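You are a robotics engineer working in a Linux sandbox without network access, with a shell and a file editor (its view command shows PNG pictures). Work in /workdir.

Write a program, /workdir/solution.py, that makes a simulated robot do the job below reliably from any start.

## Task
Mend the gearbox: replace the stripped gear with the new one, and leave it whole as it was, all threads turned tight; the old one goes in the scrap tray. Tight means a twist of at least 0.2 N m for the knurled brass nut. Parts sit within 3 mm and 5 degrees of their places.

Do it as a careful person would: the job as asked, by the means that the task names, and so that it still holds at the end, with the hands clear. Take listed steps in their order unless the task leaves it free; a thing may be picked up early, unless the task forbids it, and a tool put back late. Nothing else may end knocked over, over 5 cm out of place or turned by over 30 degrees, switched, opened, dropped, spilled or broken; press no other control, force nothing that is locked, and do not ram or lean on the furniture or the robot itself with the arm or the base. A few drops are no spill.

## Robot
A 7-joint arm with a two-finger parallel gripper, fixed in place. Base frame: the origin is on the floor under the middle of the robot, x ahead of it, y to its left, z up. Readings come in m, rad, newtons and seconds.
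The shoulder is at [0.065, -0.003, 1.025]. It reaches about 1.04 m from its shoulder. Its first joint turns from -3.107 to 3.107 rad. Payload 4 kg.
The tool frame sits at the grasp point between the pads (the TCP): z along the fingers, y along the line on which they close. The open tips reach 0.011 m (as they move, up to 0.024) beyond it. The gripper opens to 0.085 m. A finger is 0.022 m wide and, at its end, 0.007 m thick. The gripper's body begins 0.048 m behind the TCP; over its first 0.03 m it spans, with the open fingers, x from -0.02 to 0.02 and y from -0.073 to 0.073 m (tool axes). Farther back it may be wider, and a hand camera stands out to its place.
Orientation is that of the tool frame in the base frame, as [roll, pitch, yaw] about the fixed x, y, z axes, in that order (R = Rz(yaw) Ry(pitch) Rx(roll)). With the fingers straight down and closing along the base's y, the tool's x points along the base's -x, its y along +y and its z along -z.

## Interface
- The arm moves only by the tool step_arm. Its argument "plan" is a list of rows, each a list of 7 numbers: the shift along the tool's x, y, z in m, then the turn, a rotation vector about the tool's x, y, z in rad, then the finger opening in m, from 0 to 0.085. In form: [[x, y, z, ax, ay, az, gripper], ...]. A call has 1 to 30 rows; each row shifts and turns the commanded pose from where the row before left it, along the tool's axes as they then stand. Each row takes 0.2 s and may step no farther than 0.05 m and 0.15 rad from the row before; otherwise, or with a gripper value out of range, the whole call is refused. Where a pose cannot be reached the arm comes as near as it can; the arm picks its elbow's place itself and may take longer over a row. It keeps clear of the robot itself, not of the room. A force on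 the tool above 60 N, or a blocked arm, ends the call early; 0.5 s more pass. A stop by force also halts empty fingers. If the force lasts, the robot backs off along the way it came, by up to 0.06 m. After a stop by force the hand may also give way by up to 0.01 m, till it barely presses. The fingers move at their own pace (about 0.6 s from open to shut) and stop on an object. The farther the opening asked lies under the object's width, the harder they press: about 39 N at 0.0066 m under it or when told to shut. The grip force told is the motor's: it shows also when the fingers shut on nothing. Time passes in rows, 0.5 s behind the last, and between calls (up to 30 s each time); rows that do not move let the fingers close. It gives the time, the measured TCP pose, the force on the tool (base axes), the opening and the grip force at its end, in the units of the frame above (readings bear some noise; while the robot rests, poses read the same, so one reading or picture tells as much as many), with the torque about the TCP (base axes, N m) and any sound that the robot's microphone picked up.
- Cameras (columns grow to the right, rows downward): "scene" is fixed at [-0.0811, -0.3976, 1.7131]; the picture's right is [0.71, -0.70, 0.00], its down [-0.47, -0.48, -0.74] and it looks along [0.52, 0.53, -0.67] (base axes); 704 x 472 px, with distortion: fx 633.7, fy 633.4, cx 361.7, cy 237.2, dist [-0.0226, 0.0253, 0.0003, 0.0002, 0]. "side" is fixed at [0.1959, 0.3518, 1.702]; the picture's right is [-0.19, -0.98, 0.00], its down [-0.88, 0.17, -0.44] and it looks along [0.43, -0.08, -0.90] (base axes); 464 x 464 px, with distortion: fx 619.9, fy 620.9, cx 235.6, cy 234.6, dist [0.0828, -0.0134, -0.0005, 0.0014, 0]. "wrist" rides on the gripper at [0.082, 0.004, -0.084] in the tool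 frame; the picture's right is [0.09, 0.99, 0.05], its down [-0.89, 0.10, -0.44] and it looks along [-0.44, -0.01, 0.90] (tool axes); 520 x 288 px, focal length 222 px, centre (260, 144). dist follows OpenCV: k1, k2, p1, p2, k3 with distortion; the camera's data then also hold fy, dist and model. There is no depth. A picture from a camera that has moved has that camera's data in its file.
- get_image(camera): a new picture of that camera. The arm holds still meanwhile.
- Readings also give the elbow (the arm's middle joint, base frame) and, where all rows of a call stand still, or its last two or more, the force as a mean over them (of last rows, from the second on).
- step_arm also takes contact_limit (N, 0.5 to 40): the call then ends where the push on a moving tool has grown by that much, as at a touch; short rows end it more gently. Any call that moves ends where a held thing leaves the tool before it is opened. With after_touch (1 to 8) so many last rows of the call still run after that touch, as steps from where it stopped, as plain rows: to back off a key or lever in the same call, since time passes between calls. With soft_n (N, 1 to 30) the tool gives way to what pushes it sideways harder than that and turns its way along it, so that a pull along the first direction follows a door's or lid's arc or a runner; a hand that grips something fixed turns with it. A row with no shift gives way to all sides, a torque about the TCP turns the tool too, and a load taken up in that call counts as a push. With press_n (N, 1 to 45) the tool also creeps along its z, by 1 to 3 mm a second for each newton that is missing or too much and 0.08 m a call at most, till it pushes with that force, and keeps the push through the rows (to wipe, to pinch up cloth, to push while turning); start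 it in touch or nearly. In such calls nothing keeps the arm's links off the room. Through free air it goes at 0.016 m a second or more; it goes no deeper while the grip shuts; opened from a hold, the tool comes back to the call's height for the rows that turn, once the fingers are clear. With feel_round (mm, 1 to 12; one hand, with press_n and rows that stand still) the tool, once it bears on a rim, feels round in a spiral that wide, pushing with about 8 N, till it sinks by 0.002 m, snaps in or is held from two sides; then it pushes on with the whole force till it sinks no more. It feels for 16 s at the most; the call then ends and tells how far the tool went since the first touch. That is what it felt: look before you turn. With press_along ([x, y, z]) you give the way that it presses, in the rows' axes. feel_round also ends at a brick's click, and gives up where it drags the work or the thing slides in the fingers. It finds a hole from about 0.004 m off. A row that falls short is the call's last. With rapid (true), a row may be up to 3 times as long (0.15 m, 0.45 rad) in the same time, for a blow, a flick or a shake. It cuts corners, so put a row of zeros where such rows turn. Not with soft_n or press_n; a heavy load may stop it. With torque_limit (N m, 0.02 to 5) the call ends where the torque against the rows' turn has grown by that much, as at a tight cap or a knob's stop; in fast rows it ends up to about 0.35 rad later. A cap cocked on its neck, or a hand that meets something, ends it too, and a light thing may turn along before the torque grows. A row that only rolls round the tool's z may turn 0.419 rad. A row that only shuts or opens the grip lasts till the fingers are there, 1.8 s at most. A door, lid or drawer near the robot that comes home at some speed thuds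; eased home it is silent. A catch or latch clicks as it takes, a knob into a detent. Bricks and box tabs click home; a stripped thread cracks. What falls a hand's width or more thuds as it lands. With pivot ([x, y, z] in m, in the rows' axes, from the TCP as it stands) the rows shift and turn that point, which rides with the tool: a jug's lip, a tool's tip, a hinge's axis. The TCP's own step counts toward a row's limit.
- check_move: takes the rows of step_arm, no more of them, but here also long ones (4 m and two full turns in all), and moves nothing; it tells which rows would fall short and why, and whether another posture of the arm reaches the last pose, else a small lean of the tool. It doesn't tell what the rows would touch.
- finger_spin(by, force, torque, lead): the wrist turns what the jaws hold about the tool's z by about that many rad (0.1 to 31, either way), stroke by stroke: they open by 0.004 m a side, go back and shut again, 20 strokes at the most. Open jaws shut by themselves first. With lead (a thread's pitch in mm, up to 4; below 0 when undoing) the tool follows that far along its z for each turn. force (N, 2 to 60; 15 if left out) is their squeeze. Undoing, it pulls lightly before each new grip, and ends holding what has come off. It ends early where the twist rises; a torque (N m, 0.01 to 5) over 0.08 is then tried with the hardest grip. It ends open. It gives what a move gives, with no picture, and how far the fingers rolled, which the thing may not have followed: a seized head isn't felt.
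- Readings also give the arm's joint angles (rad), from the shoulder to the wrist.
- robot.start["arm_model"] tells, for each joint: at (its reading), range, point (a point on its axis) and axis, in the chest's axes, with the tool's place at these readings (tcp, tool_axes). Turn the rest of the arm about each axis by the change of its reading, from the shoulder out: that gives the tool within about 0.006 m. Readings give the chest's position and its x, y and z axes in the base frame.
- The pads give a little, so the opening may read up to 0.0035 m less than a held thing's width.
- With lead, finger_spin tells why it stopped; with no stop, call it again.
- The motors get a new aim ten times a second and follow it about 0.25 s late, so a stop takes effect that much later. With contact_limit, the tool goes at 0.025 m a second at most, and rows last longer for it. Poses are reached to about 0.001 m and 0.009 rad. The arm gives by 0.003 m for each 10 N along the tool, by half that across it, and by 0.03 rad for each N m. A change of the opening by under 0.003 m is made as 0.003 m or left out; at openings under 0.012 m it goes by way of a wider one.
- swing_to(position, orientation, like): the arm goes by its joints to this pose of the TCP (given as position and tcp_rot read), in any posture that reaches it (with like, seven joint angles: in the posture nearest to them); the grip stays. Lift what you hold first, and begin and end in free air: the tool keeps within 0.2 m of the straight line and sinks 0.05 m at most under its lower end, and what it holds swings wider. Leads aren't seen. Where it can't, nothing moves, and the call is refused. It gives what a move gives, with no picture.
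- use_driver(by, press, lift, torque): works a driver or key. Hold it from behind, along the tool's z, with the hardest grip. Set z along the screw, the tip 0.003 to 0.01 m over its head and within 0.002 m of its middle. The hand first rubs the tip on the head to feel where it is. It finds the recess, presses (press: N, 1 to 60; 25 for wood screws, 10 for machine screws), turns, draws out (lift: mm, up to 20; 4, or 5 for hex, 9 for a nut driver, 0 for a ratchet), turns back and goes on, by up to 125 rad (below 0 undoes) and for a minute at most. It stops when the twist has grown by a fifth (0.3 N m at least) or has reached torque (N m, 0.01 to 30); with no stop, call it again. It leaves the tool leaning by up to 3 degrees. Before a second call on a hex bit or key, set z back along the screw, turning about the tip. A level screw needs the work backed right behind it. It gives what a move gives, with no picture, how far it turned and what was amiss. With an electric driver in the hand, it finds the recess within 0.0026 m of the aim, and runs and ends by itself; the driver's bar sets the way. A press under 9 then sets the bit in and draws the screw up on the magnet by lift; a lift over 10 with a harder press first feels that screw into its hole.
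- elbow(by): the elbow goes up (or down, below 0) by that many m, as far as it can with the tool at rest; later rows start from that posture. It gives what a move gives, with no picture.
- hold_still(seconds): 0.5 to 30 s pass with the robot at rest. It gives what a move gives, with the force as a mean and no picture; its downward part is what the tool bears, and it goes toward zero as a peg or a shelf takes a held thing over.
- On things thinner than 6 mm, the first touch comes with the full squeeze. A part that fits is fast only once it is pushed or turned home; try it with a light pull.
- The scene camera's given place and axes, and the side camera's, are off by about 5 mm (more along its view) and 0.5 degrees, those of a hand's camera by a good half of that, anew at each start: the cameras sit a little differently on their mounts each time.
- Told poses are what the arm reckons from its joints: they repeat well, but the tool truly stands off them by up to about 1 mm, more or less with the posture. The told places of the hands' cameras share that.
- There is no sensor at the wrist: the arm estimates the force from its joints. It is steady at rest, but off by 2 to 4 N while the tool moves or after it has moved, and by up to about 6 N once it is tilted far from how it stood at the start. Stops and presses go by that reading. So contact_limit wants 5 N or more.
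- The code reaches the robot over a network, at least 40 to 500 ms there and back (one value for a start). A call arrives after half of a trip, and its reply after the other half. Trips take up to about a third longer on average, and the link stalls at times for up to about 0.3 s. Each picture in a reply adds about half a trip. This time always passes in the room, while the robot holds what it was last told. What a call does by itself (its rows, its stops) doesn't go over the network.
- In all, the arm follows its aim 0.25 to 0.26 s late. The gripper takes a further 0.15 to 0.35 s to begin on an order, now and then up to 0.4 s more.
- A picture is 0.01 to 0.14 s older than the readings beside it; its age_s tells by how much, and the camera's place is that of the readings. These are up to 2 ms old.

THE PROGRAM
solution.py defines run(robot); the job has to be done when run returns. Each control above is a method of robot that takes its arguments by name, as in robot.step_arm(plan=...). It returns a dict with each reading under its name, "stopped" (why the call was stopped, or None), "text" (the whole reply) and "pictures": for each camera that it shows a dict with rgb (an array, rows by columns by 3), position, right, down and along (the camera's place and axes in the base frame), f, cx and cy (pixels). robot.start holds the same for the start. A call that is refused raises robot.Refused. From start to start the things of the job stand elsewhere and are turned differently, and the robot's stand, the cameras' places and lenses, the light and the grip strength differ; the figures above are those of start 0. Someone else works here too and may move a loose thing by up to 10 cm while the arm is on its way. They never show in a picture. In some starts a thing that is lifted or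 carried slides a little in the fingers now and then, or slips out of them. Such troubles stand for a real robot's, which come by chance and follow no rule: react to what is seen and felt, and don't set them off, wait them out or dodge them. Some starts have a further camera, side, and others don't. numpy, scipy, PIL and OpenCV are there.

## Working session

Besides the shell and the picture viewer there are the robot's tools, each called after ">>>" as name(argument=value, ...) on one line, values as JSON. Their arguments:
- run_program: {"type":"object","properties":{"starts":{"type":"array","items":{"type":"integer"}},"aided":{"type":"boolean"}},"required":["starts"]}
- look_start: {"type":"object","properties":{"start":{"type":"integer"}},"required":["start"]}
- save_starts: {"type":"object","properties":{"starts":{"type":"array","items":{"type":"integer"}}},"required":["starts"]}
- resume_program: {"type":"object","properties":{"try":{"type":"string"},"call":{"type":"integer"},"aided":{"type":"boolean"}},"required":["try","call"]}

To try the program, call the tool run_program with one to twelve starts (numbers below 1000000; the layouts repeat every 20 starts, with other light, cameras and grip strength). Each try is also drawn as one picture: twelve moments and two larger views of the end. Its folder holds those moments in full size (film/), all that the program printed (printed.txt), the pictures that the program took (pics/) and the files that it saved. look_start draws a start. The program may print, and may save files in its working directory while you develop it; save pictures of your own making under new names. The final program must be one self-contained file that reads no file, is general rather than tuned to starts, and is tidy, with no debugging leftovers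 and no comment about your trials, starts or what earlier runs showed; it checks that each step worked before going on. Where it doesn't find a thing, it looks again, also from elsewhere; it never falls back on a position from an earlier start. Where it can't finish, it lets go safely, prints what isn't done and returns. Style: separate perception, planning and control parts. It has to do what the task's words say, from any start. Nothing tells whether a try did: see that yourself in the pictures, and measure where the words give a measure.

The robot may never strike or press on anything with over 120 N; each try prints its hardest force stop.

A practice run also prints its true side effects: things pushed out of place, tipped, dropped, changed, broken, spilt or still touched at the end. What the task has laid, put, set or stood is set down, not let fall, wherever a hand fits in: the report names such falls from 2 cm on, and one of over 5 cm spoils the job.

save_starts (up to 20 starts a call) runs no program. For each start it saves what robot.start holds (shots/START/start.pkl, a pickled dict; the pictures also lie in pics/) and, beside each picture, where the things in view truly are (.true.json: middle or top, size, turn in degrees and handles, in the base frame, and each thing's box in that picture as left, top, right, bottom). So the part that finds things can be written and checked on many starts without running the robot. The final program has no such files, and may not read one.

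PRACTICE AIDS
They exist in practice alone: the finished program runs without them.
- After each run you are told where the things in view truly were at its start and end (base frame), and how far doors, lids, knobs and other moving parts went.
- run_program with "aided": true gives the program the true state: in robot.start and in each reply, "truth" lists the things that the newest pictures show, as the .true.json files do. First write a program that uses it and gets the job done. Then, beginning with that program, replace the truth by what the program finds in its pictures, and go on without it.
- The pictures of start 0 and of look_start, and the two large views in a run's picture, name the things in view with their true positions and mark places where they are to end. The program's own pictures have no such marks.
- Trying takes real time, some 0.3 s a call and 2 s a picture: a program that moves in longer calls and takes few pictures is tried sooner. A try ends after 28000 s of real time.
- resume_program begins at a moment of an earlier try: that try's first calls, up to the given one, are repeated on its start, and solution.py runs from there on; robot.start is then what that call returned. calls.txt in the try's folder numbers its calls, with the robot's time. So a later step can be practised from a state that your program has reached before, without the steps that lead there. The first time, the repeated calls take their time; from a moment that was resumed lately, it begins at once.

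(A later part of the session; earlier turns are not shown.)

```bash
cd /workdir && cmp solution.py runs/045_start5319/solution.py && echo final-is-tested; F=$(ls runs/037_*/printed.txt runs/039_*/printed.txt runs/041_*/printed.txt runs/045_*/printed.txt); echo $F | wc -w; for p in "^Done" "Trying again" "not between the pads" "has slid" "been moved" "did not come off" "can't get down"; do echo "$p: $(grep -l "$p" $F | wc -l)"; done
```

```text
final-is-tested
40
^Done: 40
Trying again: 21
not between the pads: 7
has slid: 5
been moved: 9
did not come off: 1
can't get down: 1
```

View /workdir/runs/045_start5314/film.png

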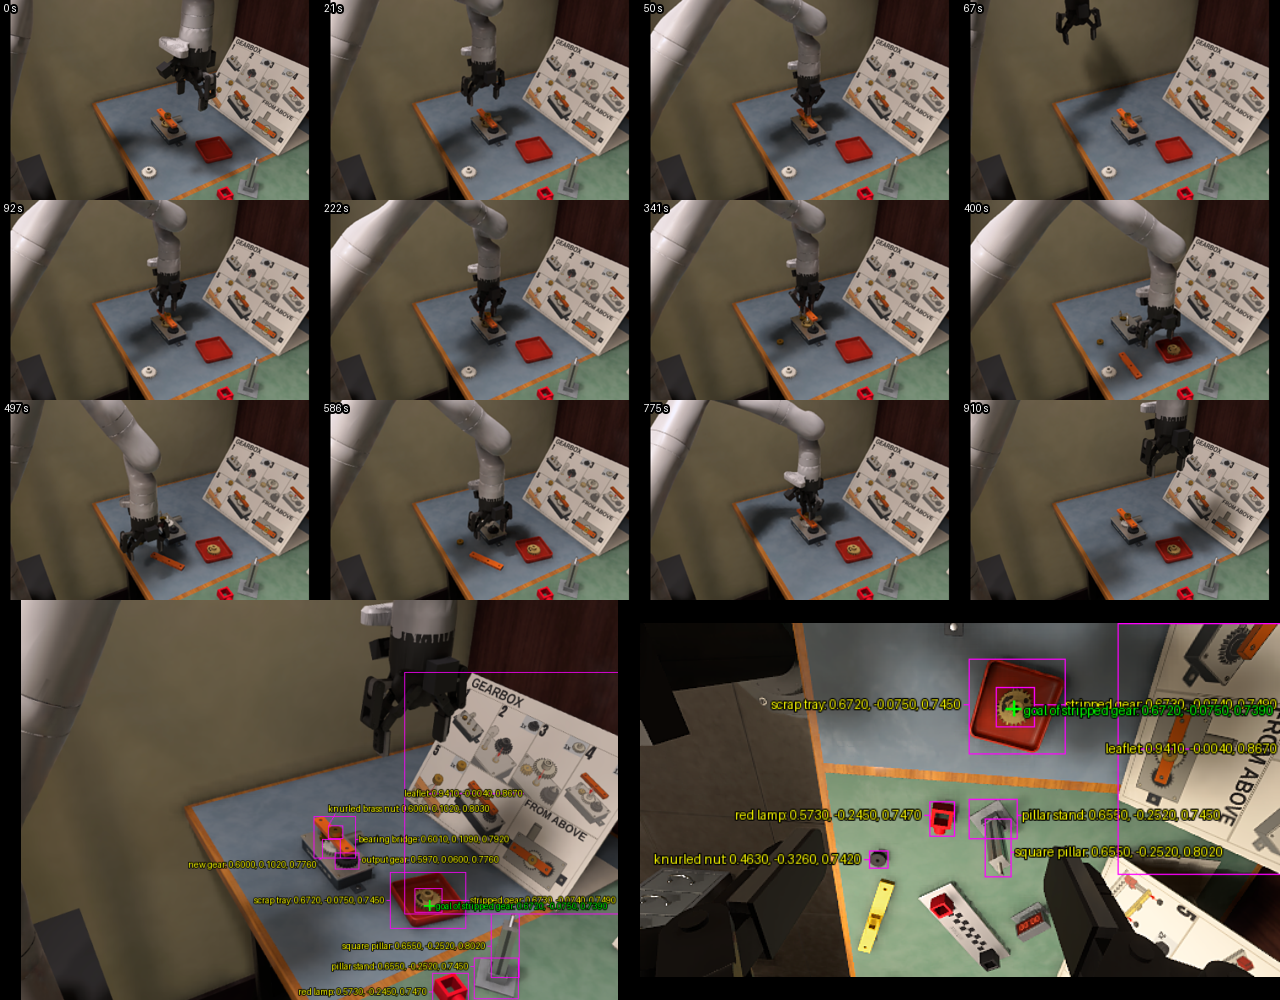

